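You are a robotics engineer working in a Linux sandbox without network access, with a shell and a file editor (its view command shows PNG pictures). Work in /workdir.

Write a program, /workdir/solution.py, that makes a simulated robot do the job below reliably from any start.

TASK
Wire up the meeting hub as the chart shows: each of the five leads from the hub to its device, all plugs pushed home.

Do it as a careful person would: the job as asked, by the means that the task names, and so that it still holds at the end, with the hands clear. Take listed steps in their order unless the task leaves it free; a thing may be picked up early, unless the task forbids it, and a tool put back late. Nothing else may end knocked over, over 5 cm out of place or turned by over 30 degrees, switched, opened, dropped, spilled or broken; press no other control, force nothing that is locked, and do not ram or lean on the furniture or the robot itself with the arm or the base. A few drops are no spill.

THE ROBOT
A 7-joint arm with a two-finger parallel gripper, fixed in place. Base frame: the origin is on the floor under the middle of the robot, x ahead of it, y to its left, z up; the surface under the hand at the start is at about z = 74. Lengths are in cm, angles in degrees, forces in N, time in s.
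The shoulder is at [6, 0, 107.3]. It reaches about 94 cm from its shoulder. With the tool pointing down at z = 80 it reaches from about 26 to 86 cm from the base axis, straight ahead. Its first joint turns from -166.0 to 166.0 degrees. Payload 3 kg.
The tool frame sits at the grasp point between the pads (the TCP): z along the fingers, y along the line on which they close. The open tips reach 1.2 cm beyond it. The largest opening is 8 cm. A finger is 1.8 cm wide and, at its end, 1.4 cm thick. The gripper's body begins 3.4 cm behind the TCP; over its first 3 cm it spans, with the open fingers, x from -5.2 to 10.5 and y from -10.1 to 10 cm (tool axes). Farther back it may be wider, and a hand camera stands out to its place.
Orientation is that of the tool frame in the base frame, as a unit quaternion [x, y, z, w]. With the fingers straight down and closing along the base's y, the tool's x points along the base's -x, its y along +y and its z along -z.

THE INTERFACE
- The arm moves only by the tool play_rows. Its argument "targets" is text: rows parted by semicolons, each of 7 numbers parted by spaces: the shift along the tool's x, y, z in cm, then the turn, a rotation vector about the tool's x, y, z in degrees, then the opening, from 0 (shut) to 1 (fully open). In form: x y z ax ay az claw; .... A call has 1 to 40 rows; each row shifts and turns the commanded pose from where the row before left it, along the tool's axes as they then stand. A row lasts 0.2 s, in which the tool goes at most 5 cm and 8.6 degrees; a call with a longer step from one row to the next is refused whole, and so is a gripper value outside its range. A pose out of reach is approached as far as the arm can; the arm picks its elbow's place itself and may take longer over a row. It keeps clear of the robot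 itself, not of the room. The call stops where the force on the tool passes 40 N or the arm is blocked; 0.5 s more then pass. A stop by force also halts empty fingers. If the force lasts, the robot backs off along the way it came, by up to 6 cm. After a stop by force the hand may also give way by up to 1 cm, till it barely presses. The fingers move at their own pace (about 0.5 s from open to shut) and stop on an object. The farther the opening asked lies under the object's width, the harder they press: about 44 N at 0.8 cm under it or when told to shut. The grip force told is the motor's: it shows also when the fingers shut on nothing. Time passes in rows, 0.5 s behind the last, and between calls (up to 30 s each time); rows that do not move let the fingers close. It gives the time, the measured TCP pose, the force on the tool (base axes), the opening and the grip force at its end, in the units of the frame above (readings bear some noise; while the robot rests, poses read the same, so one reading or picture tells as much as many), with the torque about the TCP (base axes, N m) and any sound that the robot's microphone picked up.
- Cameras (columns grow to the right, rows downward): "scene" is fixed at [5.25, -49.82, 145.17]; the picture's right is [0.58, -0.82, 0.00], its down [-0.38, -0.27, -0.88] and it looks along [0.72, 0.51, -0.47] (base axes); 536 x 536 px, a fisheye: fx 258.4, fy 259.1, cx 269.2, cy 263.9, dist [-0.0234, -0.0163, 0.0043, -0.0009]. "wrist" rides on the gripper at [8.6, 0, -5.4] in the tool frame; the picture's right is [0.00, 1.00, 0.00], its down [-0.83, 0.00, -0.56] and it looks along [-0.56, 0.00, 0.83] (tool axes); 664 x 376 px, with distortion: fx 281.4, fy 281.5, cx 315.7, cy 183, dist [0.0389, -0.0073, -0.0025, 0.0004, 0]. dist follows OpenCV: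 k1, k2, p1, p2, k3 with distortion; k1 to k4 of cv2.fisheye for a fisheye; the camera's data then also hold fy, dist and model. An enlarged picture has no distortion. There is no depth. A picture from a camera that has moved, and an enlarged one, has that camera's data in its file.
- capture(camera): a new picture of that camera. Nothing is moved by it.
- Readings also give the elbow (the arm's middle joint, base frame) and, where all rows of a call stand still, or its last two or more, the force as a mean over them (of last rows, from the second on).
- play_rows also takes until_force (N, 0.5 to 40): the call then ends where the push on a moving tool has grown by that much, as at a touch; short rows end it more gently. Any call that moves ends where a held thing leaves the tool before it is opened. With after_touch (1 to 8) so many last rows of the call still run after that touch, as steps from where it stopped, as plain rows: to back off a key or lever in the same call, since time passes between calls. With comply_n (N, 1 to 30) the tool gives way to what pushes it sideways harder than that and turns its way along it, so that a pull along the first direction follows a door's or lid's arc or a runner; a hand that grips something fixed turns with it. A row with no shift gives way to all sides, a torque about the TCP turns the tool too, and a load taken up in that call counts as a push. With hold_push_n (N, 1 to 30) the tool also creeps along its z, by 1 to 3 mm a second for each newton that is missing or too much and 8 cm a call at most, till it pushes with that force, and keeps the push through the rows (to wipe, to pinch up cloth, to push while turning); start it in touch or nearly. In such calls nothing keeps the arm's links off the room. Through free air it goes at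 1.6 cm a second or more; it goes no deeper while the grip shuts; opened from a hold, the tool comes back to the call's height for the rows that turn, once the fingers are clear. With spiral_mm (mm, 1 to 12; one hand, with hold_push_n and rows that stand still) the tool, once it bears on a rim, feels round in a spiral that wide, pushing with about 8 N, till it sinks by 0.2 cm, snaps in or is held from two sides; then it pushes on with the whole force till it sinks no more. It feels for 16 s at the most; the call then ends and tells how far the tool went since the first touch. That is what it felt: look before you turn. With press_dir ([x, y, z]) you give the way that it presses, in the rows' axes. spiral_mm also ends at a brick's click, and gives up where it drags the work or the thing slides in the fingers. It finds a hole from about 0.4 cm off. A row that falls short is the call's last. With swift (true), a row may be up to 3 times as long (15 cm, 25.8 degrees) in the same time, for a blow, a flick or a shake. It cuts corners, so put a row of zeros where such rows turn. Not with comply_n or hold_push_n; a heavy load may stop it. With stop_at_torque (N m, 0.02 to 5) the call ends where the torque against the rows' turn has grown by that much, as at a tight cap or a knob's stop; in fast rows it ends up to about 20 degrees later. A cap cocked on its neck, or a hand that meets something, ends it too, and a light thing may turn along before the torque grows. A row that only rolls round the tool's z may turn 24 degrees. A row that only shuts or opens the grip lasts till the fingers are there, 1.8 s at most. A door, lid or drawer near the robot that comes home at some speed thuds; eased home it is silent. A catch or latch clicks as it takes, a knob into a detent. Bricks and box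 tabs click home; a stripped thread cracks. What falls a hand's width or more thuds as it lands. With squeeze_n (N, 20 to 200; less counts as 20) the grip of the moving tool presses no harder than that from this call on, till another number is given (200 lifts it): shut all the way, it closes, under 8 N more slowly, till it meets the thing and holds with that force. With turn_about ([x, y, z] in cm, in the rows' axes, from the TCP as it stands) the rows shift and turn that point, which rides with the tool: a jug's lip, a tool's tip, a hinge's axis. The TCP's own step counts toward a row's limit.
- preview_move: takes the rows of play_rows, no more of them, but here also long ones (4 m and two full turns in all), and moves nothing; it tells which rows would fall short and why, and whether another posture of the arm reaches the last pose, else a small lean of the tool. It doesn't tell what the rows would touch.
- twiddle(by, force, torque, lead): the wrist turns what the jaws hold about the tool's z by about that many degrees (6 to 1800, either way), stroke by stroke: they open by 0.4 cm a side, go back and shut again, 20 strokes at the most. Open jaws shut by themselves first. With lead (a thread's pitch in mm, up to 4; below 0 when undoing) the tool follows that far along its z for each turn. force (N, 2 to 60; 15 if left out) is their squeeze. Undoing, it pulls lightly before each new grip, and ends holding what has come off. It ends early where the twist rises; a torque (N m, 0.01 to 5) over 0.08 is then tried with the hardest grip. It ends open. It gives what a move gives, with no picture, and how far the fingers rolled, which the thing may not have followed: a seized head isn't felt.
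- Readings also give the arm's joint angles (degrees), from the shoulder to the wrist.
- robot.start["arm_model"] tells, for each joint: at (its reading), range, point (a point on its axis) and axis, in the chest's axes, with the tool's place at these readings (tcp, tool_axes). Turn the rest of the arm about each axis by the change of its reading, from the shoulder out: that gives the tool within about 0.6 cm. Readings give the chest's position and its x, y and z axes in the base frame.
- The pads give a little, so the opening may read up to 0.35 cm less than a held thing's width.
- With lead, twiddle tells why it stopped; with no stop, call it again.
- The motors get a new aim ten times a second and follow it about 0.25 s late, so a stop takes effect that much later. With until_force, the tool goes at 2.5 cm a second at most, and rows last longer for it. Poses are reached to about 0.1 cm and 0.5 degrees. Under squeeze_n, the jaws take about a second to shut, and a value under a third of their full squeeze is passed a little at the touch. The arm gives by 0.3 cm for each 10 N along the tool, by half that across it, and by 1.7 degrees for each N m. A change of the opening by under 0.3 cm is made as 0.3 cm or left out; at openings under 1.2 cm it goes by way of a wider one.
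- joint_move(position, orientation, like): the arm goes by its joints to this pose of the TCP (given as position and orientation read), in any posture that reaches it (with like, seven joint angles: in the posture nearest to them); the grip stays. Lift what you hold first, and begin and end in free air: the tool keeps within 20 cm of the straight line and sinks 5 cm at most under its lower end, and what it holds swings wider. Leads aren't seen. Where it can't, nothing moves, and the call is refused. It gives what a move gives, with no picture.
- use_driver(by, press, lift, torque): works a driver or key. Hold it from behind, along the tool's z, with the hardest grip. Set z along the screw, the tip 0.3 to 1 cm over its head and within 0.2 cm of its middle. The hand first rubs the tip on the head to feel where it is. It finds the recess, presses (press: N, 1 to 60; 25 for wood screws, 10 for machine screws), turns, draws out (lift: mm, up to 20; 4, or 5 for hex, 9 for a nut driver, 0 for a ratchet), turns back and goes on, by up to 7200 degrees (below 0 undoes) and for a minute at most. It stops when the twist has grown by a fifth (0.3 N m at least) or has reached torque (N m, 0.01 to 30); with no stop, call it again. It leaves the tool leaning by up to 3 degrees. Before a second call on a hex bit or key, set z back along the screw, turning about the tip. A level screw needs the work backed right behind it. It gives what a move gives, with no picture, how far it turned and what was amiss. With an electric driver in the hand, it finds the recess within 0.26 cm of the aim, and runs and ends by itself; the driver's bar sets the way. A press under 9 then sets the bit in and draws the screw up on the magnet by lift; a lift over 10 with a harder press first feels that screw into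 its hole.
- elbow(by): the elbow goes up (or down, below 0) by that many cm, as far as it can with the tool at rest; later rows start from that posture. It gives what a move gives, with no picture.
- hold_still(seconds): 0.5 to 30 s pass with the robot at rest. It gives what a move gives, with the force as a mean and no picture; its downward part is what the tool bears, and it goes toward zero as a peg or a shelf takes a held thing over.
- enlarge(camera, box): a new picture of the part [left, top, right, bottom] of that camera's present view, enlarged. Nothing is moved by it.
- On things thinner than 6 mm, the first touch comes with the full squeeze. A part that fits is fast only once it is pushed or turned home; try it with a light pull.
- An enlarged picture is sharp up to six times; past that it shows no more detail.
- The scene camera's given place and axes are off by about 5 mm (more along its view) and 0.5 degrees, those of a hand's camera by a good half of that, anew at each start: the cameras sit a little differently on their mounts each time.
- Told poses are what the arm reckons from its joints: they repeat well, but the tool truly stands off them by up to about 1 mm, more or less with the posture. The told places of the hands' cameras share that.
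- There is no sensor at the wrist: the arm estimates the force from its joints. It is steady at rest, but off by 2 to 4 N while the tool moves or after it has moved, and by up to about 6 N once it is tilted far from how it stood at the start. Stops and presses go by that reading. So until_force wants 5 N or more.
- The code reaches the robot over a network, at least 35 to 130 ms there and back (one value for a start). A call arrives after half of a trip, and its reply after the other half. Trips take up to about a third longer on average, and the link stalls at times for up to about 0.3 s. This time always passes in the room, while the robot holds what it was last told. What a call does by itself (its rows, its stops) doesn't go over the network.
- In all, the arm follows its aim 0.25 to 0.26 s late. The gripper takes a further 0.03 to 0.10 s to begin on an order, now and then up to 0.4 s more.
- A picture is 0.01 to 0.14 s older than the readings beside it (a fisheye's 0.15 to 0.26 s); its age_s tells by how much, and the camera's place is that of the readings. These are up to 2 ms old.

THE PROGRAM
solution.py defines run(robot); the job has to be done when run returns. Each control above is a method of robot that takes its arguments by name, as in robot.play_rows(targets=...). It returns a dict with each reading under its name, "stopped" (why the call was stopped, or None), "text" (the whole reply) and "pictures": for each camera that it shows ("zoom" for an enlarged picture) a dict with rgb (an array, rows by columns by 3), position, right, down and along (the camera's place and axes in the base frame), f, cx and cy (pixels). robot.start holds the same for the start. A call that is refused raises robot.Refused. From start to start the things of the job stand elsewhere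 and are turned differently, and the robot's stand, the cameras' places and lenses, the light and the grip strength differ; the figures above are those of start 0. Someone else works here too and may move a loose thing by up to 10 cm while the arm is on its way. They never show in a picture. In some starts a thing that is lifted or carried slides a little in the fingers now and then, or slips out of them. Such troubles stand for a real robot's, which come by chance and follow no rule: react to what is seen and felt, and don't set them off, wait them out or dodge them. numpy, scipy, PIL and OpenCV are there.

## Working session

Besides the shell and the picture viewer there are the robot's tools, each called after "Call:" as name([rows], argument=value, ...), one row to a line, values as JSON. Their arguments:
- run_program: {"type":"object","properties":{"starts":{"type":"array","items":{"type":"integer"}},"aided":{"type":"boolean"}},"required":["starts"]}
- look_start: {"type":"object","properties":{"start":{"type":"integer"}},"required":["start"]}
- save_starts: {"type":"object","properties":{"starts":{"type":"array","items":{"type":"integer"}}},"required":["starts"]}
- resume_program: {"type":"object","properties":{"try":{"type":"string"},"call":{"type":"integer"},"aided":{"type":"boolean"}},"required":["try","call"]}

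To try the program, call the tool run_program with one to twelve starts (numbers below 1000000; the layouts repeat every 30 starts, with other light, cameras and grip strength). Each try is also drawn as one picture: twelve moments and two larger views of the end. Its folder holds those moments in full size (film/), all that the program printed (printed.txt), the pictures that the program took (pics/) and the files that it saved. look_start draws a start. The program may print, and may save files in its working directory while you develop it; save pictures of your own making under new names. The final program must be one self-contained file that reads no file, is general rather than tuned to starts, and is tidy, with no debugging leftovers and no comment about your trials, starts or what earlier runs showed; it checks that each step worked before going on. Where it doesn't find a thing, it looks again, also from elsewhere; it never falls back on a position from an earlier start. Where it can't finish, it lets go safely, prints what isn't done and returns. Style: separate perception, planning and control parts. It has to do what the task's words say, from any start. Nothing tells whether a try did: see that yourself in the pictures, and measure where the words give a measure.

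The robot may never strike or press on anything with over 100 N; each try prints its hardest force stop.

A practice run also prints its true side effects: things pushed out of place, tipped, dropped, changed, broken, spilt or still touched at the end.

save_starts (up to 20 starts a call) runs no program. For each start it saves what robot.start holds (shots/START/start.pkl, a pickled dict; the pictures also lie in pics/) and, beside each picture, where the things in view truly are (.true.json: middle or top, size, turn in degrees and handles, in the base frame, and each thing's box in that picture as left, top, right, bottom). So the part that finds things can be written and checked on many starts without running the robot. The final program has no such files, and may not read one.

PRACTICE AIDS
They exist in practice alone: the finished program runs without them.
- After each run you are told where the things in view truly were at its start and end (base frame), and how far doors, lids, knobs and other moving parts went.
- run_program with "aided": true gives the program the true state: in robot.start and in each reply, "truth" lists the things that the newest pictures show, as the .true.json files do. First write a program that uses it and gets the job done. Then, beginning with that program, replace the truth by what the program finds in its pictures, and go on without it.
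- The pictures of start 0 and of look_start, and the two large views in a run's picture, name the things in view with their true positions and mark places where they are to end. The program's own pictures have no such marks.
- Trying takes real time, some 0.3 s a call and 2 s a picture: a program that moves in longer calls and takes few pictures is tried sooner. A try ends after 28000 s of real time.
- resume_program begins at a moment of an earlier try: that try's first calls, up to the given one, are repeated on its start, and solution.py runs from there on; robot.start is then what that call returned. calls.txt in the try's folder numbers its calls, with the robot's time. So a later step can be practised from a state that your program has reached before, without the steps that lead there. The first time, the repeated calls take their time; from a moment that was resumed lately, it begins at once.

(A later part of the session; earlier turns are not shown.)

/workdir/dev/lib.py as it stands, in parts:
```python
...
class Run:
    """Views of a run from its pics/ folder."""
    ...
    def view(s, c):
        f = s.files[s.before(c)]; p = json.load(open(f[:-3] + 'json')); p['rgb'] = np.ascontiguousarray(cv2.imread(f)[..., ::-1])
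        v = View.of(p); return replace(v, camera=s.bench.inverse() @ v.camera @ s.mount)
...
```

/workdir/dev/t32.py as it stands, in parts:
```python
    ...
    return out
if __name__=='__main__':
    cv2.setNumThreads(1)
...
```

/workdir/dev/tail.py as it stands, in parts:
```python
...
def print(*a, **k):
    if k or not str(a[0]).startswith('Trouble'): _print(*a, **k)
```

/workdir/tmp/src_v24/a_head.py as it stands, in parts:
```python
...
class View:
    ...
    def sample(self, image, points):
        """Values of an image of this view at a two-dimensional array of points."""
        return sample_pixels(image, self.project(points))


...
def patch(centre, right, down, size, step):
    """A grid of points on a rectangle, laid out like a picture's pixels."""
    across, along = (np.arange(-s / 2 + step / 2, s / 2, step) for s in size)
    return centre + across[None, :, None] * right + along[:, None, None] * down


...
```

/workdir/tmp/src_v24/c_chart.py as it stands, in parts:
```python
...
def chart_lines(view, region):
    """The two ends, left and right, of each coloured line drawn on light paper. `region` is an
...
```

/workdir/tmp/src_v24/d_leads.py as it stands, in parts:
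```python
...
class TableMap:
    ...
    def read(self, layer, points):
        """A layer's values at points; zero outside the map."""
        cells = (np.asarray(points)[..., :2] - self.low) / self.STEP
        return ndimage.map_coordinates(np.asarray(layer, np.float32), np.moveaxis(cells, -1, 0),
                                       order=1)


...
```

```bash
cd /workdir/dev; cut -c1-150 ../runs/040_start12052/notes.txt; python summ.py 040 | cut -c1-420; grep -h "passed its limit" ../runs/040_*/replies.txt | cut -c1-140; cat ../src/b_sockets.py | sed -n 95,186p; cat ../src/c_chart.py; python v1.py 12052; python v1.py 12052 "range(17,33)" 4 420
```

```text
[20 19s] row 10 40
[37 42s] mount 40 [ 0.23 -0.13  0.13] [ 0.04 -0.09  0.31] 0.005
[57 58s] bench [39.74 49.49 74.02] 45.02 [7.000e-02 7.868e+01 6.000e-02]
[96 101s] bench [39.74 49.5  74.01] 45.01 [6.000e-02 7.864e+01 4.000e-02]
[112 122s] wall 101 cpu 5
040_start12005 73:yD+ 113:oD+ 158:yH~move 186:wD+ 227:oH+ 265:wH+~spiral 309:rH+ 347:gD+ 395:rD+ 437:gH~drag <446 the cord could not be drawn all the way> 463:gH+ 500:yH~drag 524:yH+ wall 1175 cpu 75 | seated 10 x 0.08..0.23 sh 0.88 fit 0.53
040_start12006 77:wD+ 120:gD+ <151 SNAG> 167:wH+ 204:oH+ <235 SNAG> 254:rH+ 298:rD~drag 326:rD+ 369:gH+ 405:yH~drag 428:oD~drag 452:oD <463 refused> <465 refused> <467 refused> <469 refused> <471 a pose was not reached> 494:oD+ 541:yD~drag 566:yD+ 605:yH+ wall 1075 cpu 54 | seated 10 x 0.11..0.23 sh 0.86 fit 0.51
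040_start12016 73:gD+ 111:yD+ 154:oD+ 199:yH+ 238:wD+ 280:wH+ 323:gH+ 360:rH+ 400:rD+ 440:oH+ wall 887 cpu 42 | seated 10 x 0.05..0.16 sh 0.85 fit 0.48
040_start12019 81:rH?~drag 107:yH+ 150:oH+ <185 SNAG> 201:yD+ 246:oD?~drag 273:oD+ 313:rH+~spiral 359:rD+ 405:gD~drag 434:gD+ 479:gH~move 507:wD~drag 536:wH~drag 563:wH+ 603:wD~drag 627:wD+ <662 SNAG> 678:gH~drag 701:gH~drag 725:gH <741 the plug is not seen to sit straight in the fingers> 764:gH+ <799 SNAG> wall 1490 cpu 103 | seated 10 x 0.03..0.14 sh 0.85 fit 0.37
040_start12023 82:gH?~drag 110:gD?~drag 138:gD+ 184:gH+ 226:rH+ 269:rD+ 310:yD+ 353:wH+ 394:oH+ 433:wD+ 477:yH?~drag 504:yH+ 542:oD+ wall 986 cpu 49 | seated 10 x 0.11..0.21 sh 0.88 fit 0.51
040_start12025 77:wH+ 118:oH+ 160:wD+ 202:rH+ 242:yD+ 284:oD+ 325:gH+ 368:rD+ 413:gD~move <419 the fingers came down on something> 436:gD~move 468:gD+ 509:yH~drag 533:yH+ wall 974 cpu 49 | seated 10 x 0.14..0.22 sh 0.68 fit 0.62
040_start12027 73:yD+ 116:wD+ 159:wH+ 198:rH+ <226 SNAG> 242:oH+ 279:yH+ 323:gH+ <355 SNAG> 374:rD~move 405:gD+ 453:rD+ 492:oD~move 521:oD+ wall 1056 cpu 45 | seated 10 x 0.08..0.17 sh 0.88 fit 0.49
040_start12029 82:gH~move 111:yD+ 154:yH+ 193:wD+ 233:wH+ 275:gH+ 314:rH+ 350:oH+ <385 SNAG> 401:oD+ 443:rD+ 486:gD~drag 511:gD+ wall 1098 cpu 55 | seated 10 x 0.09..0.31 sh 0.86 fit 0.44
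040_start12035 76:wH~move 106:yD+ 144:oD+ 188:yH+ 228:wD+ 268:gH+ 308:oH+ 353:rH+ 392:gD+ 436:rD+ 478:wH~drag 502:wH+ wall 1048 cpu 53 | seated 10 x 0.07..0.13 sh 0.84 fit 0.47
040_start12049 77:rH?~drag 103:yH+ 147:oH+ 189:yD+ 233:oD?~drag 260:oD+ 301:rH+ 346:rD+ 392:gD~drag 421:gD+ 467:gH~move 495:wD~drag 520:wD+ 561:wH+ 599:gH <614 the plug is not seen to sit straight in the fingers> 637:gH+ wall 1294 cpu 95 | seated 10 x 0.06..0.16 sh 0.88 fit 0.37
040_start12052 wall 101 cpu 5  fit 0.00
040_start12058 73:wD+ 112:wH+~spiral 154:oH+ 194:yH+ 231:gH?~drag 259:gD?~drag 287:rH+~spiral 330:rD+ 370:gH+ 414:gD+ 457:oD+ 501:yD+ wall 998 cpu 46 | seated 10 x 0.06..0.19 sh 0.84 fit 0.45
143 play_rows {} 2 | t: 186.2 | position: [40.46, 54.47, 77.99] | wrist_force: [1.3, -0.6, -2.3] | gripper_width: 1.16 | grip_force: 17.7 | 
    numbers = start = np.array(start, float)
    for reach in reaches:
        points, normals = outline(numbers)
        pixels = view.project(points(numbers))
        offsets, steepness = edge_offsets(image, pixels, normals, reach)
        good = view.sees(points(numbers)) & (steepness > 0.3 * np.percentile(steepness, 70))
        weights = np.minimum(steepness / (np.percentile(steepness, 70) + 1e-6), 1)[good]
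        edges = pixels + offsets[:, None] * normals

        def misses(trial):
            return ((view.project(points(trial)) - edges) * normals).sum(axis=1)[good]

        def costs(trial):
            scale = max(0.7, reach / 6)
            robust = scale * np.sqrt(np.log1p((misses(trial) / scale) ** 2))
            return np.r_[weights * robust * np.sign(misses(trial)), (trial - start) / spread]

        numbers = least_squares(costs, numbers, x_scale=spread, max_nfev=15).x
    return numbers, float((np.abs(misses(numbers)) < 1.5).sum() / len(good))


def outward_normals(tangents, pixels):
    normals = tangents[:, ::-1] * [1, -1] / np.linalg.norm(tangents, axis=1, keepdims=True)
    return normals * np.sign((normals * (pixels - pixels.mean(axis=0))).sum(axis=1))[:, None]


def light_rectangle(image, size, border):
    """The column and row at which an image best shows a light rectangle, `size` pixels large,
    with a darker border on all four sides; they are those of the border's top left corner."""
    columns, rows = size
    sides = np.zeros((4, rows + 2 * border, columns + 2 * border), np.float32)
    for turns, side in enumerate(sides):
        strip = np.rot90(side, turns)[:2 * border, border:-border]
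        strip[:border], strip[border:] = -1 / strip.size, 1 / strip.size
    contrast = np.array([cv2.matchTemplate(image, side, cv2.TM_CCORR) for side in sides])
    return np.array(cv2.minMaxLoc(contrast.min(axis=0) + contrast.mean(axis=0))[3])


def measure_plate(view, guess, doubt, depth_doubt=None):
    """The exact pose of the plate that stands within `doubt` of `guess`; None if not seen."""
    right, step, border = -guess.axes[:, 1], 0.05, 0.2
    if not view.sees(rectangle(guess.at, right, -Z, PLATE)).all():
        return None
    grey = view.sample(view.grey, patch(guess.at, right, -Z, np.add(PLATE, 2 * (doubt + border)),
                                        step))
    across, down = step * light_rectangle(np.sqrt(grey), [round(s / step) for s in PLATE],
                                          round(border / step)) - doubt
    guess = guess.shifted(across * right - down * Z)

    corners = rectangle(guess.at, right, -Z, PLATE)
    if not view.sees(corners).all():
        return None
    shares = np.linspace(0.1, 0.9, 12)[:, None]
    sides = list(zip(corners, np.roll(corners, -1, axis=0)))
    rim = np.vstack([a + shares * (b - a) for a, b in sides])
    tangents = np.vstack([np.tile(view.project(b) - view.project(a), (len(shares), 1))
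                          for a, b in sides])
    normals = outward_normals(tangents, view.project(rim))
    reach = max(4.0, 0.15 * view.focal[0] / view.camera.local(guess.at)[2])
    shift, share = fit_outline(view, view.grey,
                               lambda _: (lambda s: rim + guess.axes @ s, normals), np.zeros(3),
                               np.array([depth_doubt or doubt, doubt, doubt]), (reach, 3, 3))
    return guess.shifted(guess.axes @ shift) if share > 0.65 else None


def hole_kind(view, plate):
    """The kind of plug that fits a plate's hole."""
    step = 0.02
    grey = view.sample(view.grey, patch(plate.at, -plate.axes[:, 1], -Z, (2.2, 1.5), step))
    dark = grey < (np.percentile(grey, 1) + np.median(grey)) / 2
    size = np.array([dark.sum(axis=1).max(), dark.sum(axis=0).max()]) * step
    return min(LEADS.values(), key=lambda kind: np.linalg.norm(size - kind.hole))


def calibrate_mount(sightings, places):
    """How the hand camera truly sits, relative to its told pose.

    A sighting is (told camera pose, number of a plate, its middle as that camera saw it).
    Gives the correction and the typical miss in cm.
    """
    def misses(numbers):
        mount, plates = small_pose(numbers), numbers[6:].reshape(-1, 3)
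        result = []
        for camera, index, seen in sightings:
            q = (camera @ mount).local(plates[index])
            result += list(q[:2] - seen[:2] * q[2] / seen[2])
        return np.array(result)

    spread = np.array([0.3, 0.3, 0.4, 0.4, 0.4, 0.4])
    numbers = least_squares(lambda n: np.r_[misses(n) / 0.03, n[:6] / spread],
                            np.r_[np.zeros(6), np.ravel(places)], loss="soft_l1").x
    return small_pose(numbers), float(np.median(np.abs(misses(numbers))))


CHART_HUES = {"red": (-20, 12), "orange": (14, 37), "yellow": (39, 65), "green": (95, 165)}


def hue_of(rgb):
    """Hue in degrees from -60 to 300, so that the reds lie together."""
    return (cv2.cvtColor(np.float32(rgb), cv2.COLOR_RGB2HSV)[..., 0] + 60) % 360 - 60


def word_in(grey, ground):
    """The light word on a dark ground, cut out and scaled so that words can be compared by
    their dot product; None if there is none."""
    if ground.sum() < 50:
        return None
    dark, light = np.percentile(grey[ground], (20, 98))
    ink = ground & (grey > (dark + light) / 2)
    if light < 1.5 * dark or ink.sum() < 20:
        return None
    rows = np.flatnonzero(ink.sum(axis=1) > 0.2 * ink.sum(axis=1).max())
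    columns = np.flatnonzero(ink[rows[0]:rows[-1] + 1].sum(axis=0) > 1)
    if len(columns) == 0:
        return None
    word = cv2.resize(grey[rows[0]:rows[-1] + 1, columns[0]:columns[-1] + 1], (96, 20),
                      interpolation=cv2.INTER_AREA)
    word = cv2.GaussianBlur(word, (0, 0), 1.3).ravel()
    return (word - word.mean()) / (np.linalg.norm(word - word.mean()) + 1e-6)


def socket_label(view, plate):
    """The word printed above a socket's plate."""
    grey = view.sample(view.grey, patch(plate.at + 1.75 * Z, -plate.axes[:, 1], -Z, (4.3, 1.25),
                                        0.02))
    return word_in(grey, np.ones(grey.shape, bool))


def chart_lines(view, region):
    """The two ends, left and right, of each coloured line drawn on light paper. `region` is an
    upright grid of points near the chart, and the ends lie in its plane."""
    rgb = np.float32(view.sample(view.rgb, region))
    hue, value = hue_of(rgb), rgb.max(axis=2)
    saturation = np.ptp(rgb, axis=2) / (value + 1)
    paper = (saturation < 0.25) & (value > 0.6 * np.percentile(value, 95))
    step, lines = np.linalg.norm(region[0, 1] - region[0, 0]), {}
    for colour, (low, high) in CHART_HUES.items():
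        mask = np.uint8((hue > low) & (hue < high) & (saturation > 0.42) & (value > 50))
        mask = cv2.morphologyEx(mask, cv2.MORPH_CLOSE, np.ones((1, int(2.5 / step) | 1)))
        _, labels, stats, _ = cv2.connectedComponentsWithStats(mask)
        for label in np.argsort(-stats[1:, cv2.CC_STAT_WIDTH])[:3] + 1:
            rows, columns = np.nonzero(labels == label)
            length = stats[label, cv2.CC_STAT_WIDTH]
            if length * step < 8:
                continue
            line = np.poly1d(np.polyfit(columns, rows, 1))
            span = np.linspace(columns.min(), columns.max(), 21).astype(int)
            beside = [paper[np.clip(line(span[4:-4]) + k * length, 0, len(paper) - 1).astype(int),
                            span[4:-4]].mean() for k in (-0.07, 0.07)]
            if np.std(rows - line(columns)) < 0.04 * length and np.mean(beside) > 0.5:
                lines[colour] = [region[0, c] - Z * step * line(c) for c in span[[0, -1]]]
                break
    return lines


def chart_labels(view, left, right):
    """The words in the dark fields at the left and the right end of a line on the chart. Each
    is read at many slants, since the chart may lean."""
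    length, words = np.linalg.norm(right - left), ([], [])
    along = (right - left) / length
    centres = left - 0.33 * length * along, right + 0.33 * length * along
    for readings, centre in zip(words, centres):
        for slant in np.linspace(-0.6, 0.6, 13):
            grey = view.sample(view.grey, patch(centre, along, slant * along - Z,
                                                (0.66 * length, 0.17 * length), length / 400))
            dark = np.uint8(grey < np.mean(np.percentile(grey, (10, 97))))
            contours = cv2.findContours(dark, cv2.RETR_EXTERNAL, cv2.CHAIN_APPROX_SIMPLE)[0]
            ground = np.zeros_like(dark)
            if contours:
                cv2.fillConvexPoly(ground, cv2.convexHull(max(contours, key=cv2.contourArea)), 1)
            word = word_in(grey, cv2.erode(ground, np.ones((9, 9))) > 0)
            if word is not None:
                readings.append(word)
    return words
52 52 0:2 35:78
```

View /workdir/tmp/m.png

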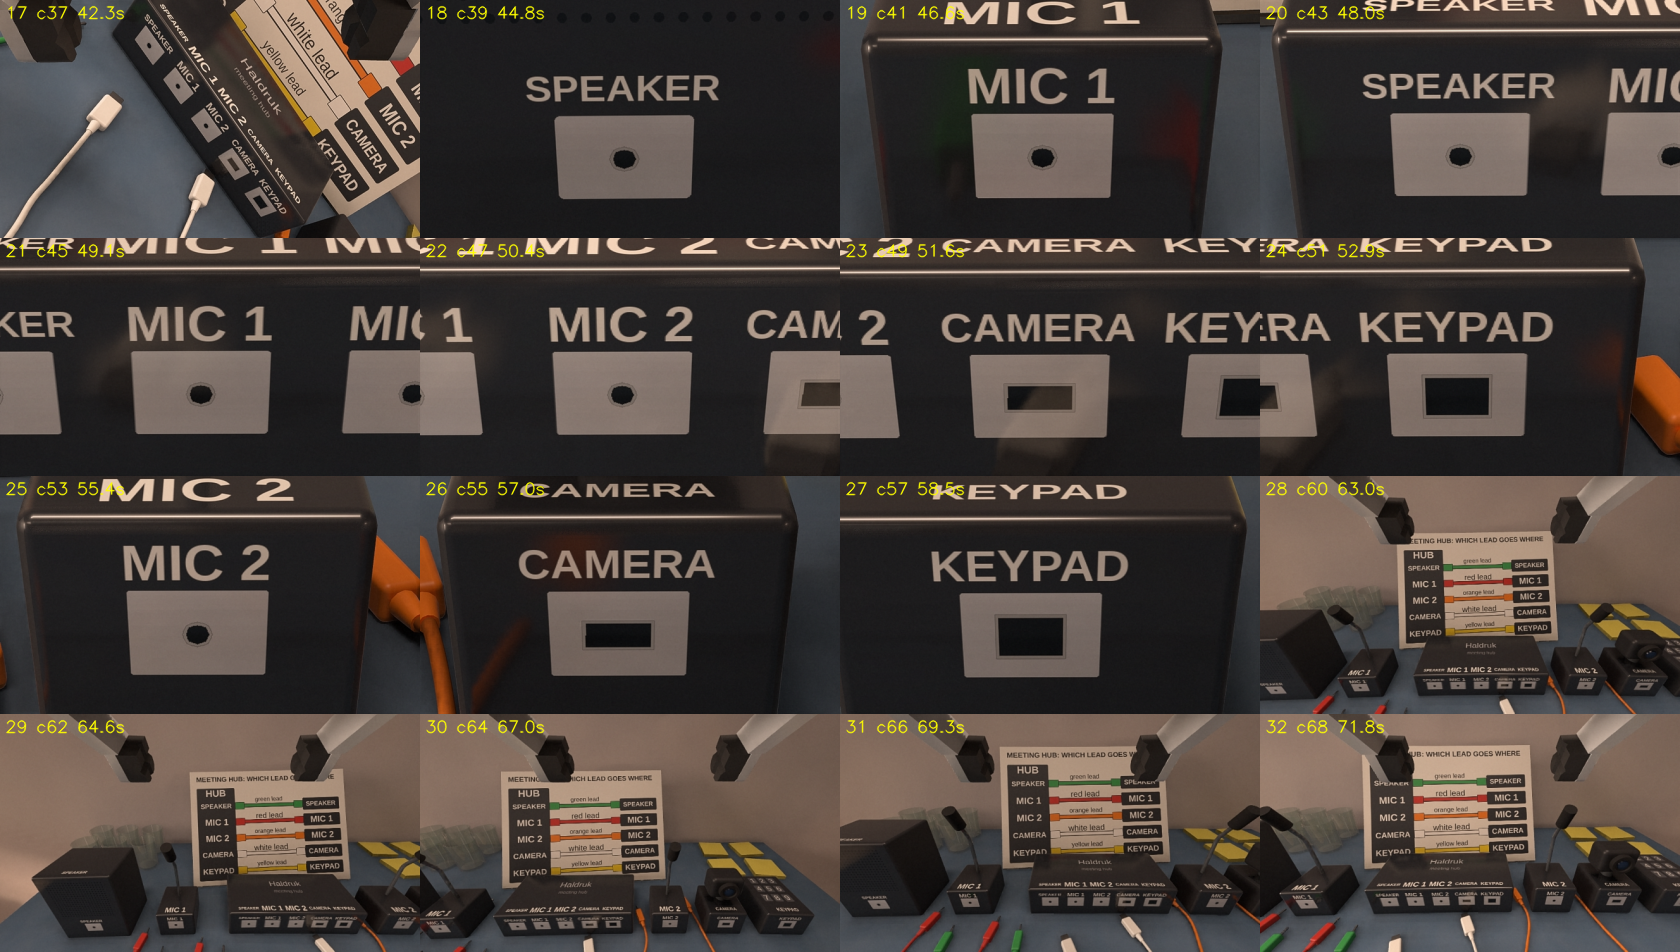

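```bash
cd /workdir/dev; cat > c3.py <<'EOF'
# collect the chart and socket views of recorded runs
from lib import *
def views():
    for d in sorted(glob.glob('/workdir/runs/0*/notes.txt')):
        d=os.path.dirname(d)
        if int(os.path.basename(d)[:3])<14 or 'bench' not in open(d+'/notes.txt').read() or not os.path.exists(d+'/replies.txt'): continue
        try: r=Run(d)
        except Exception as e: continue
        c=int(next(l for l in r.notes if 'bench' in l)[1:].split()[0])
        if c not in r.calls: continue
        i=r.calls.index(c)
        yield os.path.basename(d),r,r.calls[i-9:i+1],r.calls[i+1:i+3]
if __name__=='__main__':
    R=[]
    for n,r,so,ch in views():
        v=r.view(ch[0]); region=patch(np.array([14,3.1,13]),-Y,-Z,(90,32),0.1); rgb=np.float32(v.sample(v.rgb,region)); m=rgb.min(axis=2)
        w=np.median(rgb[m>=np.percentile(m,95)],axis=0); R.append((np.ptp(w)/w.max(),n,w,len(chart_lines(v,region))))
    R.sort(key=lambda a:a[0]); print(len(R))
    for a in R[:3]+R[-12:]: print(*a)
    R.sort(key=lambda a:a[2].sum()); print(R[0],R[-1]); R.sort(key=lambda a:a[2][0]/a[2][2]); print(R[0])
EOF
python c3.py; sed -n 1,75p ../src/b_sockets.py; grep -n "class View" -A62 ../src/a_head.py
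```

```text
98
0.010928961 040_start12005 [181. 183. 183.] 4
0.012658228 020_start283 [157. 158. 156.] 4
0.015228426 021_start321 [195. 197. 194.] 4
0.16666667 031_start6025 [186. 174. 155.] 4
0.16818182 021_start318 [220. 201. 183.] 4
0.1761658 021_start302 [193. 175. 159.] 4
0.17714286 021_start300 [175. 161. 144.] 4
0.18090452 018_start254 [199. 186. 163.] 4
0.18644068 031_start6029 [177. 163. 144.] 4
0.1875 020_start281 [224. 206. 182.] 4
0.1904762 031_start6027 [189. 178. 153.] 4
0.2016129 018_start241 [248. 227. 198.] 4
0.20571429 017_start227 [175. 159. 139.] 4
0.25358853 040_start12027 [209. 179. 156.] 4
0.26630434 040_start12052 [184. 157. 135.] 0
(np.float32(0.08695652), '018_start242', array([138., 132., 126.], dtype=float32), 4) (np.float32(0.2016129), '018_start241', array([248., 227., 198.], dtype=float32), 4)
(np.float32(0.113513514), '018_start263', array([164., 176., 185.], dtype=float32), 4)

# ======================================================================================
# Perception: sockets, camera mount and chart
# ======================================================================================

def ordered_corners(quad):
    """Corners of a level quadrilateral in a hand picture, which stands on its head:
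    top left, top right, bottom right and bottom left as a person facing it would name them."""
    quad = quad[np.argsort(np.arctan2(*(quad - quad.mean(axis=0)).T[::-1]))]
    sides = np.roll(quad, -1, axis=0) - quad
    return np.roll(quad, -int(np.argmin(sides[:, 0] / np.linalg.norm(sides, axis=1))), axis=0)


def holed_quadrilaterals(mask, least_area):
    """Corners of the four-sided blobs of a mask that have holes in them."""
    contours, tree = cv2.findContours(mask.astype(np.uint8), cv2.RETR_CCOMP,
                                      cv2.CHAIN_APPROX_NONE)
    for contour, (_, _, child, parent) in zip(contours, tree[0] if contours else []):
        area = cv2.contourArea(contour)
        if parent >= 0 or child < 0 or area < least_area:
            continue
        hull = cv2.convexHull(contour)
        if len(hull) < 4:
            continue
        quad = cv2.approxPolyN(hull, 4).reshape(-1, 2).astype(np.float32)
        if len(quad) == 4 and area > 0.85 * cv2.contourArea(quad):
            yield ordered_corners(quad)


def find_plates(view):
    """Rough poses of the socket plates in a view; a pose's x points into the socket."""
    grey, plates = cv2.GaussianBlur(view.grey, (0, 0), 0.7), []
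    for level in (35, 45, 58, 75, 95, 120, 150, 185):
        for quad in holed_quadrilaterals(grey > level, 80):
            top = view.hit(quad[:2], Z * (SOCKET_HEIGHT + PLATE[1] / 2), Z)
            foot = view.hit(quad[:1:-1], Z * (SOCKET_HEIGHT - PLATE[1] / 2), Z)
            left, right = (top + foot) / 2
            centre, across = (left + right) / 2, left - right
            if (abs(np.linalg.norm(across) - PLATE[0]) < 0.5
                    and np.linalg.norm((top - foot).mean(axis=0)[:2]) < 0.9
                    and view.camera.local(centre)[2] > 0
                    and all(np.linalg.norm(centre - p.at) > 1.5 for p in plates)):
                plates.append(Pose(centre, turn(Z, heading_of(across) - 90)))
    return plates


def line_up(plates):
    """The plates that stand in one row, from left to right, merged and turned with the row. If
    there are too many, those seen most often."""
    places, best = np.array([p.at for p in plates]).reshape(-1, 3), []
    headings = np.array([p.heading for p in plates])
    for first in places:
        for second in places[np.linalg.norm(places - first, axis=1) > 8]:
            heading = heading_of(second - first) - 90
            members = np.flatnonzero((np.abs((places - first) @ direction(heading)) < 1.2)
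                                     & (np.abs(wrapped(headings - heading)) < 25))
            if len(members) > len(best):
                best, rough = members, heading
    if len(best) == 0:
        return []
    axes = row_axes(places[best], rough)
    places = places[best][np.argsort(-places[best] @ axes[:, 1])]
    gaps = np.flatnonzero(np.linalg.norm(np.diff(places, axis=0), axis=1) > 2.5)
    groups = np.split(places, gaps + 1)
    surest = np.argsort([-len(group) for group in groups])[:2 * len(LEADS)]
    return [Pose(np.median(groups[i], axis=0), axes) for i in sorted(surest)]


def row_axes(places, rough_heading):
    """Level axes whose y runs along the line through the places."""
    local = places @ turn(Z, rough_heading)
    slope = np.polyfit(local[:, 1], local[:, 0], 1)[0]
    return turn(Z, rough_heading - np.degrees(np.arctan(slope)))


122:class View:
123-    """A picture with its camera; the camera's axes are right, down and along."""
124-    rgb: np.ndarray
125-    camera: Pose
126-    focal: np.ndarray
127-    centre: np.ndarray
128-    distortion: np.ndarray
129-
130-    @staticmethod
131-    def of(picture):
132-        return View(np.asarray(picture["rgb"]),
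133-                    Pose(np.array(picture["position"], float),
134-                         squared([picture["right"], picture["down"], picture["along"]])),
135-                    np.array([picture["f"], picture.get("fy", picture["f"])], float),
136-                    np.array([picture["cx"], picture["cy"]], float) - 0.5,
137-                    np.array(picture.get("dist", np.zeros(5)), float))
138-
139-    @property
140-    def grey(self):
141-        return self.rgb.astype(np.float32).mean(axis=2)
142-
143-    def project(self, points):
144-        """Pixels of points; those beside or behind the camera land far outside the picture."""
145-        q = self.camera.local(points)
146-        depth = np.maximum(q[..., 2], 1e-3)
147-        x, y = np.clip(q[..., 0] / depth, -1.8, 1.8), np.clip(q[..., 1] / depth, -1.8, 1.8)
148-        k1, k2, p1, p2, k3 = self.distortion
149-        r2 = x * x + y * y
150-        gain = 1 + r2 * (k1 + r2 * (k2 + r2 * k3))
151-        bent = np.stack([x * gain + 2 * p1 * x * y + p2 * (r2 + 2 * x * x),
152-                         y * gain + 2 * p2 * x * y + p1 * (r2 + 2 * y * y)], axis=-1)
153-        return np.where(q[..., 2:] > 1e-3, bent * self.focal + self.centre, -1e4)
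154-
155-    def sees(self, points, margin=2):
156-        pixels, size = self.project(points), np.array(self.rgb.shape[1::-1])
157-        return np.all((pixels >= margin) & (pixels <= size - 1 - margin), axis=-1)
158-
159-    def rays(self, pixels):
160-        matrix = np.array([[self.focal[0], 0, self.centre[0]], [0, self.focal[1], self.centre[1]],
161-                           [0, 0, 1]])
162-        flat = cv2.undistortPoints(np.asarray(pixels, float).reshape(-1, 1, 2), matrix,
163-                                   self.distortion).reshape(-1, 2)
164-        return np.column_stack([flat, np.ones(len(flat))]) @ self.camera.axes.T
165-
166-    def hit(self, pixels, point, normal):
167-        """Where the pixels' rays meet a plane."""
168-        rays = self.rays(pixels)
169-        reach = (np.asarray(point) - self.camera.at) @ normal / (rays @ normal)
170-        return self.camera.at + rays * reach[:, None]
171-
172-    def sample(self, image, points):
173-        """Values of an image of this view at a two-dimensional array of points."""
174-        return sample_pixels(image, self.project(points))
175-
176-
177-def sample_pixels(image, pixels):
178-    pixels = pixels.astype(np.float32)
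179-    return cv2.remap(image, pixels[..., 0], pixels[..., 1], cv2.INTER_LINEAR,
180-                     borderMode=cv2.BORDER_REPLICATE)
181-
182-
183-def patch(centre, right, down, size, step):
184-    """A grid of points on a rectangle, laid out like a picture's pixels."""
```

Call:
save_starts(starts=[15000,15030,15060,15090,15120,15150,15180,15210,15240,15270,15300,15330,15360,15390,15420,15450,15480,15510,15540,12052])

```text
shots/15000: start.pkl, pics/000_scene.true.json, pics/000_wrist.true.json
shots/15030: start.pkl, pics/000_scene.true.json, pics/000_wrist.true.json
shots/15060: start.pkl, pics/000_scene.true.json, pics/000_wrist.true.json
shots/15090: start.pkl, pics/000_scene.true.json, pics/000_wrist.true.json
shots/15120: start.pkl, pics/000_scene.true.json, pics/000_wrist.true.json
shots/15150: start.pkl, pics/000_scene.true.json, pics/000_wrist.true.json
shots/15180: start.pkl, pics/000_scene.true.json, pics/000_wrist.true.json
shots/15210: start.pkl, pics/000_scene.true.json, pics/000_wrist.true.json
shots/15240: start.pkl, pics/000_scene.true.json, pics/000_wrist.true.json
shots/15270: start.pkl, pics/000_scene.true.json, pics/000_wrist.true.json
shots/15300: start.pkl, pics/000_scene.true.json, pics/000_wrist.true.json
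shots/15330: start.pkl, pics/000_scene.true.json, pics/000_wrist.true.json
shots/15360: start.pkl, pics/000_scene.true.json, pics/000_wrist.true.json
shots/15390: start.pkl, pics/000_scene.true.json, pics/000_wrist.true.json
shots/15420: start.pkl, pics/000_scene.true.json, pics/000_wrist.true.json
shots/15450: start.pkl, pics/000_scene.true.json, pics/000_wrist.true.json
shots/15480: start.pkl, pics/000_scene.true.json, pics/000_wrist.true.json
shots/15510: start.pkl, pics/000_scene.true.json, pics/000_wrist.true.json
shots/15540: start.pkl, pics/000_scene.true.json, pics/000_wrist.true.json
shots/12052: start.pkl, pics/000_scene.true.json, pics/000_wrist.true.json
```

```bash
cd /workdir; cat src/c_chart.py; cat dev/c3.py; cat dev/final.py
```

```text
CHART_HUES = {"red": (-20, 12), "orange": (14, 37), "yellow": (39, 65), "green": (95, 165)}


def hue_of(rgb):
    """Hue in degrees from -60 to 300, so that the reds lie together."""
    return (cv2.cvtColor(np.float32(rgb), cv2.COLOR_RGB2HSV)[..., 0] + 60) % 360 - 60


def word_in(grey, ground):
    """The light word on a dark ground, cut out and scaled so that words can be compared by
    their dot product; None if there is none."""
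    if ground.sum() < 50:
        return None
    dark, light = np.percentile(grey[ground], (20, 98))
    ink = ground & (grey > (dark + light) / 2)
    if light < 1.5 * dark or ink.sum() < 20:
        return None
    rows = np.flatnonzero(ink.sum(axis=1) > 0.2 * ink.sum(axis=1).max())
    columns = np.flatnonzero(ink[rows[0]:rows[-1] + 1].sum(axis=0) > 1)
    if len(columns) == 0:
        return None
    word = cv2.resize(grey[rows[0]:rows[-1] + 1, columns[0]:columns[-1] + 1], (96, 20),
                      interpolation=cv2.INTER_AREA)
    word = cv2.GaussianBlur(word, (0, 0), 1.3).ravel()
    return (word - word.mean()) / (np.linalg.norm(word - word.mean()) + 1e-6)


def socket_label(view, plate):
    """The word printed above a socket's plate."""
    grey = view.sample(view.grey, patch(plate.at + 1.75 * Z, -plate.axes[:, 1], -Z, (4.3, 1.25),
                                        0.02))
    return word_in(grey, np.ones(grey.shape, bool))


def chart_lines(view, region):
    """The two ends, left and right, of each coloured line drawn on light paper. `region` is an
    upright grid of points near the chart, and the ends lie in its plane."""
    rgb = np.float32(view.sample(view.rgb, region))
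    hue, value = hue_of(rgb), rgb.max(axis=2)
    saturation = np.ptp(rgb, axis=2) / (value + 1)
    paper = (saturation < 0.25) & (value > 0.6 * np.percentile(value, 95))
    step, lines = np.linalg.norm(region[0, 1] - region[0, 0]), {}
    for colour, (low, high) in CHART_HUES.items():
        mask = np.uint8((hue > low) & (hue < high) & (saturation > 0.42) & (value > 50))
        mask = cv2.morphologyEx(mask, cv2.MORPH_CLOSE, np.ones((1, int(2.5 / step) | 1)))
        _, labels, stats, _ = cv2.connectedComponentsWithStats(mask)
        for label in np.argsort(-stats[1:, cv2.CC_STAT_WIDTH])[:3] + 1:
            rows, columns = np.nonzero(labels == label)
            length = stats[label, cv2.CC_STAT_WIDTH]
            if length * step < 8:
                continue
            line = np.poly1d(np.polyfit(columns, rows, 1))
            span = np.linspace(columns.min(), columns.max(), 21).astype(int)
            beside = [paper[np.clip(line(span[4:-4]) + k * length, 0, len(paper) - 1).astype(int),
                            span[4:-4]].mean() for k in (-0.07, 0.07)]
            if np.std(rows - line(columns)) < 0.04 * length and np.mean(beside) > 0.5:
                lines[colour] = [region[0, c] - Z * step * line(c) for c in span[[0, -1]]]
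                break
    return lines


def chart_labels(view, left, right):
    """The words in the dark fields at the left and the right end of a line on the chart. Each
    is read at many slants, since the chart may lean."""
    length, words = np.linalg.norm(right - left), ([], [])
    along = (right - left) / length
    centres = left - 0.33 * length * along, right + 0.33 * length * along
    for readings, centre in zip(words, centres):
        for slant in np.linspace(-0.6, 0.6, 13):
            grey = view.sample(view.grey, patch(centre, along, slant * along - Z,
                                                (0.66 * length, 0.17 * length), length / 400))
            dark = np.uint8(grey < np.mean(np.percentile(grey, (10, 97))))
            contours = cv2.findContours(dark, cv2.RETR_EXTERNAL, cv2.CHAIN_APPROX_SIMPLE)[0]
            ground = np.zeros_like(dark)
            if contours:
                cv2.fillConvexPoly(ground, cv2.convexHull(max(contours, key=cv2.contourArea)), 1)
            word = word_in(grey, cv2.erode(ground, np.ones((9, 9))) > 0)
            if word is not None:
                readings.append(word)
    return words
# collect the chart and socket views of recorded runs
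from lib import *
def views():
    for d in sorted(glob.glob('/workdir/runs/0*/notes.txt')):
        d=os.path.dirname(d)
        if int(os.path.basename(d)[:3])<14 or 'bench' not in open(d+'/notes.txt').read() or not os.path.exists(d+'/replies.txt'): continue
        try: r=Run(d)
        except Exception as e: continue
        c=int(next(l for l in r.notes if 'bench' in l)[1:].split()[0])
        if c not in r.calls: continue
        i=r.calls.index(c)
        yield os.path.basename(d),r,r.calls[i-9:i+1],r.calls[i+1:i+3]
if __name__=='__main__':
    R=[]
    for n,r,so,ch in views():
        v=r.view(ch[0]); region=patch(np.array([14,3.1,13]),-Y,-Z,(90,32),0.1); rgb=np.float32(v.sample(v.rgb,region)); m=rgb.min(axis=2)
        w=np.median(rgb[m>=np.percentile(m,95)],axis=0); R.append((np.ptp(w)/w.max(),n,w,len(chart_lines(v,region))))
    R.sort(key=lambda a:a[0]); print(len(R))
    for a in R[:3]+R[-12:]: print(*a)
    R.sort(key=lambda a:a[2].sum()); print(R[0],R[-1]); R.sort(key=lambda a:a[2][0]/a[2][2]); print(R[0])
# builds the final solution.py: src without the development notes
import glob, re, ast
text = ''.join(open(f).read() for f in sorted(glob.glob('/workdir/src/*.py')))
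text = ''.join(l for l in text.splitlines(True) if not l.lstrip().startswith('note('))
for a, b in [('''        except Trouble as trouble:
            return False''', '''        except Trouble:
            return False''')]:
    assert text.count(a) == 1, a
    text = text.replace(a, b)
open('/workdir/solution.py', 'w').write(text)
tree = ast.parse(text)
for i, l in enumerate(text.splitlines(), 1):
    if len(l) > 100: print('long', i, len(l), l.strip()[:60])
words = re.findall(r'\w+', text)
for n in ast.walk(tree):
    names = [n.name] if isinstance(n, (ast.FunctionDef, ast.ClassDef)) else [a.asname or a.name for a in n.names] if isinstance(n, (ast.Import, ast.ImportFrom)) else [n.id] if isinstance(n, ast.Name) and isinstance(n.ctx, ast.Store) else [n.attr] if isinstance(n, ast.Attribute) and isinstance(n.ctx, ast.Store) else []
    for k in names:
        if words.count(k) < 2 and not k.startswith('__'): print('unused', k)
    if isinstance(n, ast.FunctionDef):
        st = {m.id for m in ast.walk(n) if isinstance(m, ast.Name) and isinstance(m.ctx, ast.Store)} | {a.arg for a in n.args.args} | {m.name for m in ast.walk(n) if isinstance(m, ast.ExceptHandler) and m.name}
        ld = {m.id for m in ast.walk(n) if isinstance(m, ast.Name) and isinstance(m.ctx, ast.Load)}
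        if st - ld - {'_', 'self'}: print('unused local', n.name, st - ld - {'_', 'self'})
print(len(text.splitlines()), 'lines')
```

```bash
cd /workdir; grep -n "def hole_kind" -A45 src/b_sockets.py; grep -n "def learn_wiring" -A70 src/g_job.py; ls
```

```text
160:def hole_kind(view, plate):
161-    """The kind of plug that fits a plate's hole."""
162-    step = 0.02
163-    grey = view.sample(view.grey, patch(plate.at, -plate.axes[:, 1], -Z, (2.2, 1.5), step))
164-    dark = grey < (np.percentile(grey, 1) + np.median(grey)) / 2
165-    size = np.array([dark.sum(axis=1).max(), dark.sum(axis=0).max()]) * step
166-    return min(LEADS.values(), key=lambda kind: np.linalg.norm(size - kind.hole))
167-
168-
169-def calibrate_mount(sightings, places):
170-    """How the hand camera truly sits, relative to its told pose.
171-
172-    A sighting is (told camera pose, number of a plate, its middle as that camera saw it).
173-    Gives the correction and the typical miss in cm.
174-    """
175-    def misses(numbers):
176-        mount, plates = small_pose(numbers), numbers[6:].reshape(-1, 3)
177-        result = []
178-        for camera, index, seen in sightings:
179-            q = (camera @ mount).local(plates[index])
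180-            result += list(q[:2] - seen[:2] * q[2] / seen[2])
181-        return np.array(result)
182-
183-    spread = np.array([0.3, 0.3, 0.4, 0.4, 0.4, 0.4])
184-    numbers = least_squares(lambda n: np.r_[misses(n) / 0.03, n[:6] / spread],
185-                            np.r_[np.zeros(6), np.ravel(places)], loss="soft_l1").x
186-    return small_pose(numbers), float(np.median(np.abs(misses(numbers))))
141:    def learn_wiring(self):
142-        """Find the sockets, and the lead that belongs in each."""
143-        row = self.find_row()
144-        hub = hub_among(row)
145-        self.calibrate([row[i] for i in hub])
146-        for distance in (21, 19):
147-            sockets = [self.study_socket(plate, i in hub, distance) for i, plate in enumerate(row)]
148-            row = self.set_bench([socket.plate for socket in sockets])
149-            self.sockets = [replace(socket, plate=plate) for socket, plate in zip(sockets, row)]
150-            note('bench', self.arm.bench.at.round(2), round(self.arm.bench.heading, 2), np.ptp([s.plate.at for s in self.sockets], axis=0).round(2))
151-            if self.read_chart():
152-                return
153-        raise Trouble("the chart could not be read")
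154-
155-    # ---- looking at the leads
156-
157-    def survey(self, shift=0.0):
158-        """Map the table from a line of stations along the row."""
159-        arm = self.arm
160-        left, right = self.sockets[0].plate.at[1], self.sockets[-1].plate.at[1]
161-        table = TableMap(right - 22, left + 22,
162-                         [(s.colour, s.seat.at) for s in self.sockets if s.filled])
163-        stations = np.linspace(right + 3, left + 1, 5) + shift
164-        arm.grip(Arm.FULL_OPENING)
165-        for y in stations if arm.pose.at[1] < 0 else stations[::-1]:
166-            if any(map(self.visit, lookouts(arm.camera_on_tool, np.array([-10, y, 0]), 33, -12))):
167-                table.add(arm.look())
168-        return table
169-
170-    def look_closely(self, table, end):
171-        """Look straight down on an end, and bring the map and the end up to date."""
172-        arm, middle = self.arm, np.array([min(end.place[0] - 1, -6), end.place[1], 0])
173-        self.visit_one_of(lookouts(arm.camera_on_tool, middle + 11 * X, 37, -16))
174-        table.add(arm.look(rectangle(middle, X, Y, (15, 26))), overrule=True)
175-        near = [p for p in find_plugs(table, end.socket.colour, slack=0.25)
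176-                if np.linalg.norm(p.at - end.place) < 3 and p.at[0] < -1.9]
177-        if near:
178-            plug = min(near, key=lambda p: np.linalg.norm(p.at - end.place))
179-            return replace(end, place=plug.at, plug=plug)
180-        return replace(end, plug=None)
181-
182-    def gap_at(self, socket):
183-        """How far the plug stands out of a socket; None if there is none."""
184-        arm, seat = self.arm, socket.seat
185-        for aside in (0, 3):
186-            self.visit_one_of(lookouts(arm.camera_on_tool, seat.at + [9, aside, 0], 33, -16))
187-            view = arm.look(rectangle(seat.at, X, Y, (8, 7)))
188-            gap = gap_of_seated_plug(view, socket.colour, seat)
189-            if gap is not None:
190-                return gap
191-        return None
192-
193-    # ---- taking and letting go
194-
195-    def lower_fingers(self, grasp):
196-        """Bring the open fingers down; unless they are to stay above it, till they feel the
197-        table."""
198-        arm = self.arm
199-        goal = grasp.pose.shifted(self.table_z * Z)
200-        arm.play([goal.shifted(0.4 * Z)], step=0.5, rest=1, until_force=7)
201-        if arm.pose.at[2] > goal.at[2] + 0.75:
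202-            raise Trouble("the fingers came down on something")
203-        if grasp.gap:
204-            arm.play([goal], step=0.25, rest=1, until_force=7)
205-        elif arm.play([goal.shifted(-0.7 * Z)], step=0.12, until_force=6):
206-            self.table_z = float(np.clip(arm.pose.at[2] - grasp.pose.at[2] - 0.05, -0.4, 0.3))
207-        arm.aim = at_height(goal, arm.pose.at[2])
208-
209-    def close_fingers(self, grasp):
210-        """Lower the fingers round something and close them gently on it."""
211-        arm = self.arm
build.sh
dev
pics
runs
shots
solution.py
src
start0
tmp
```

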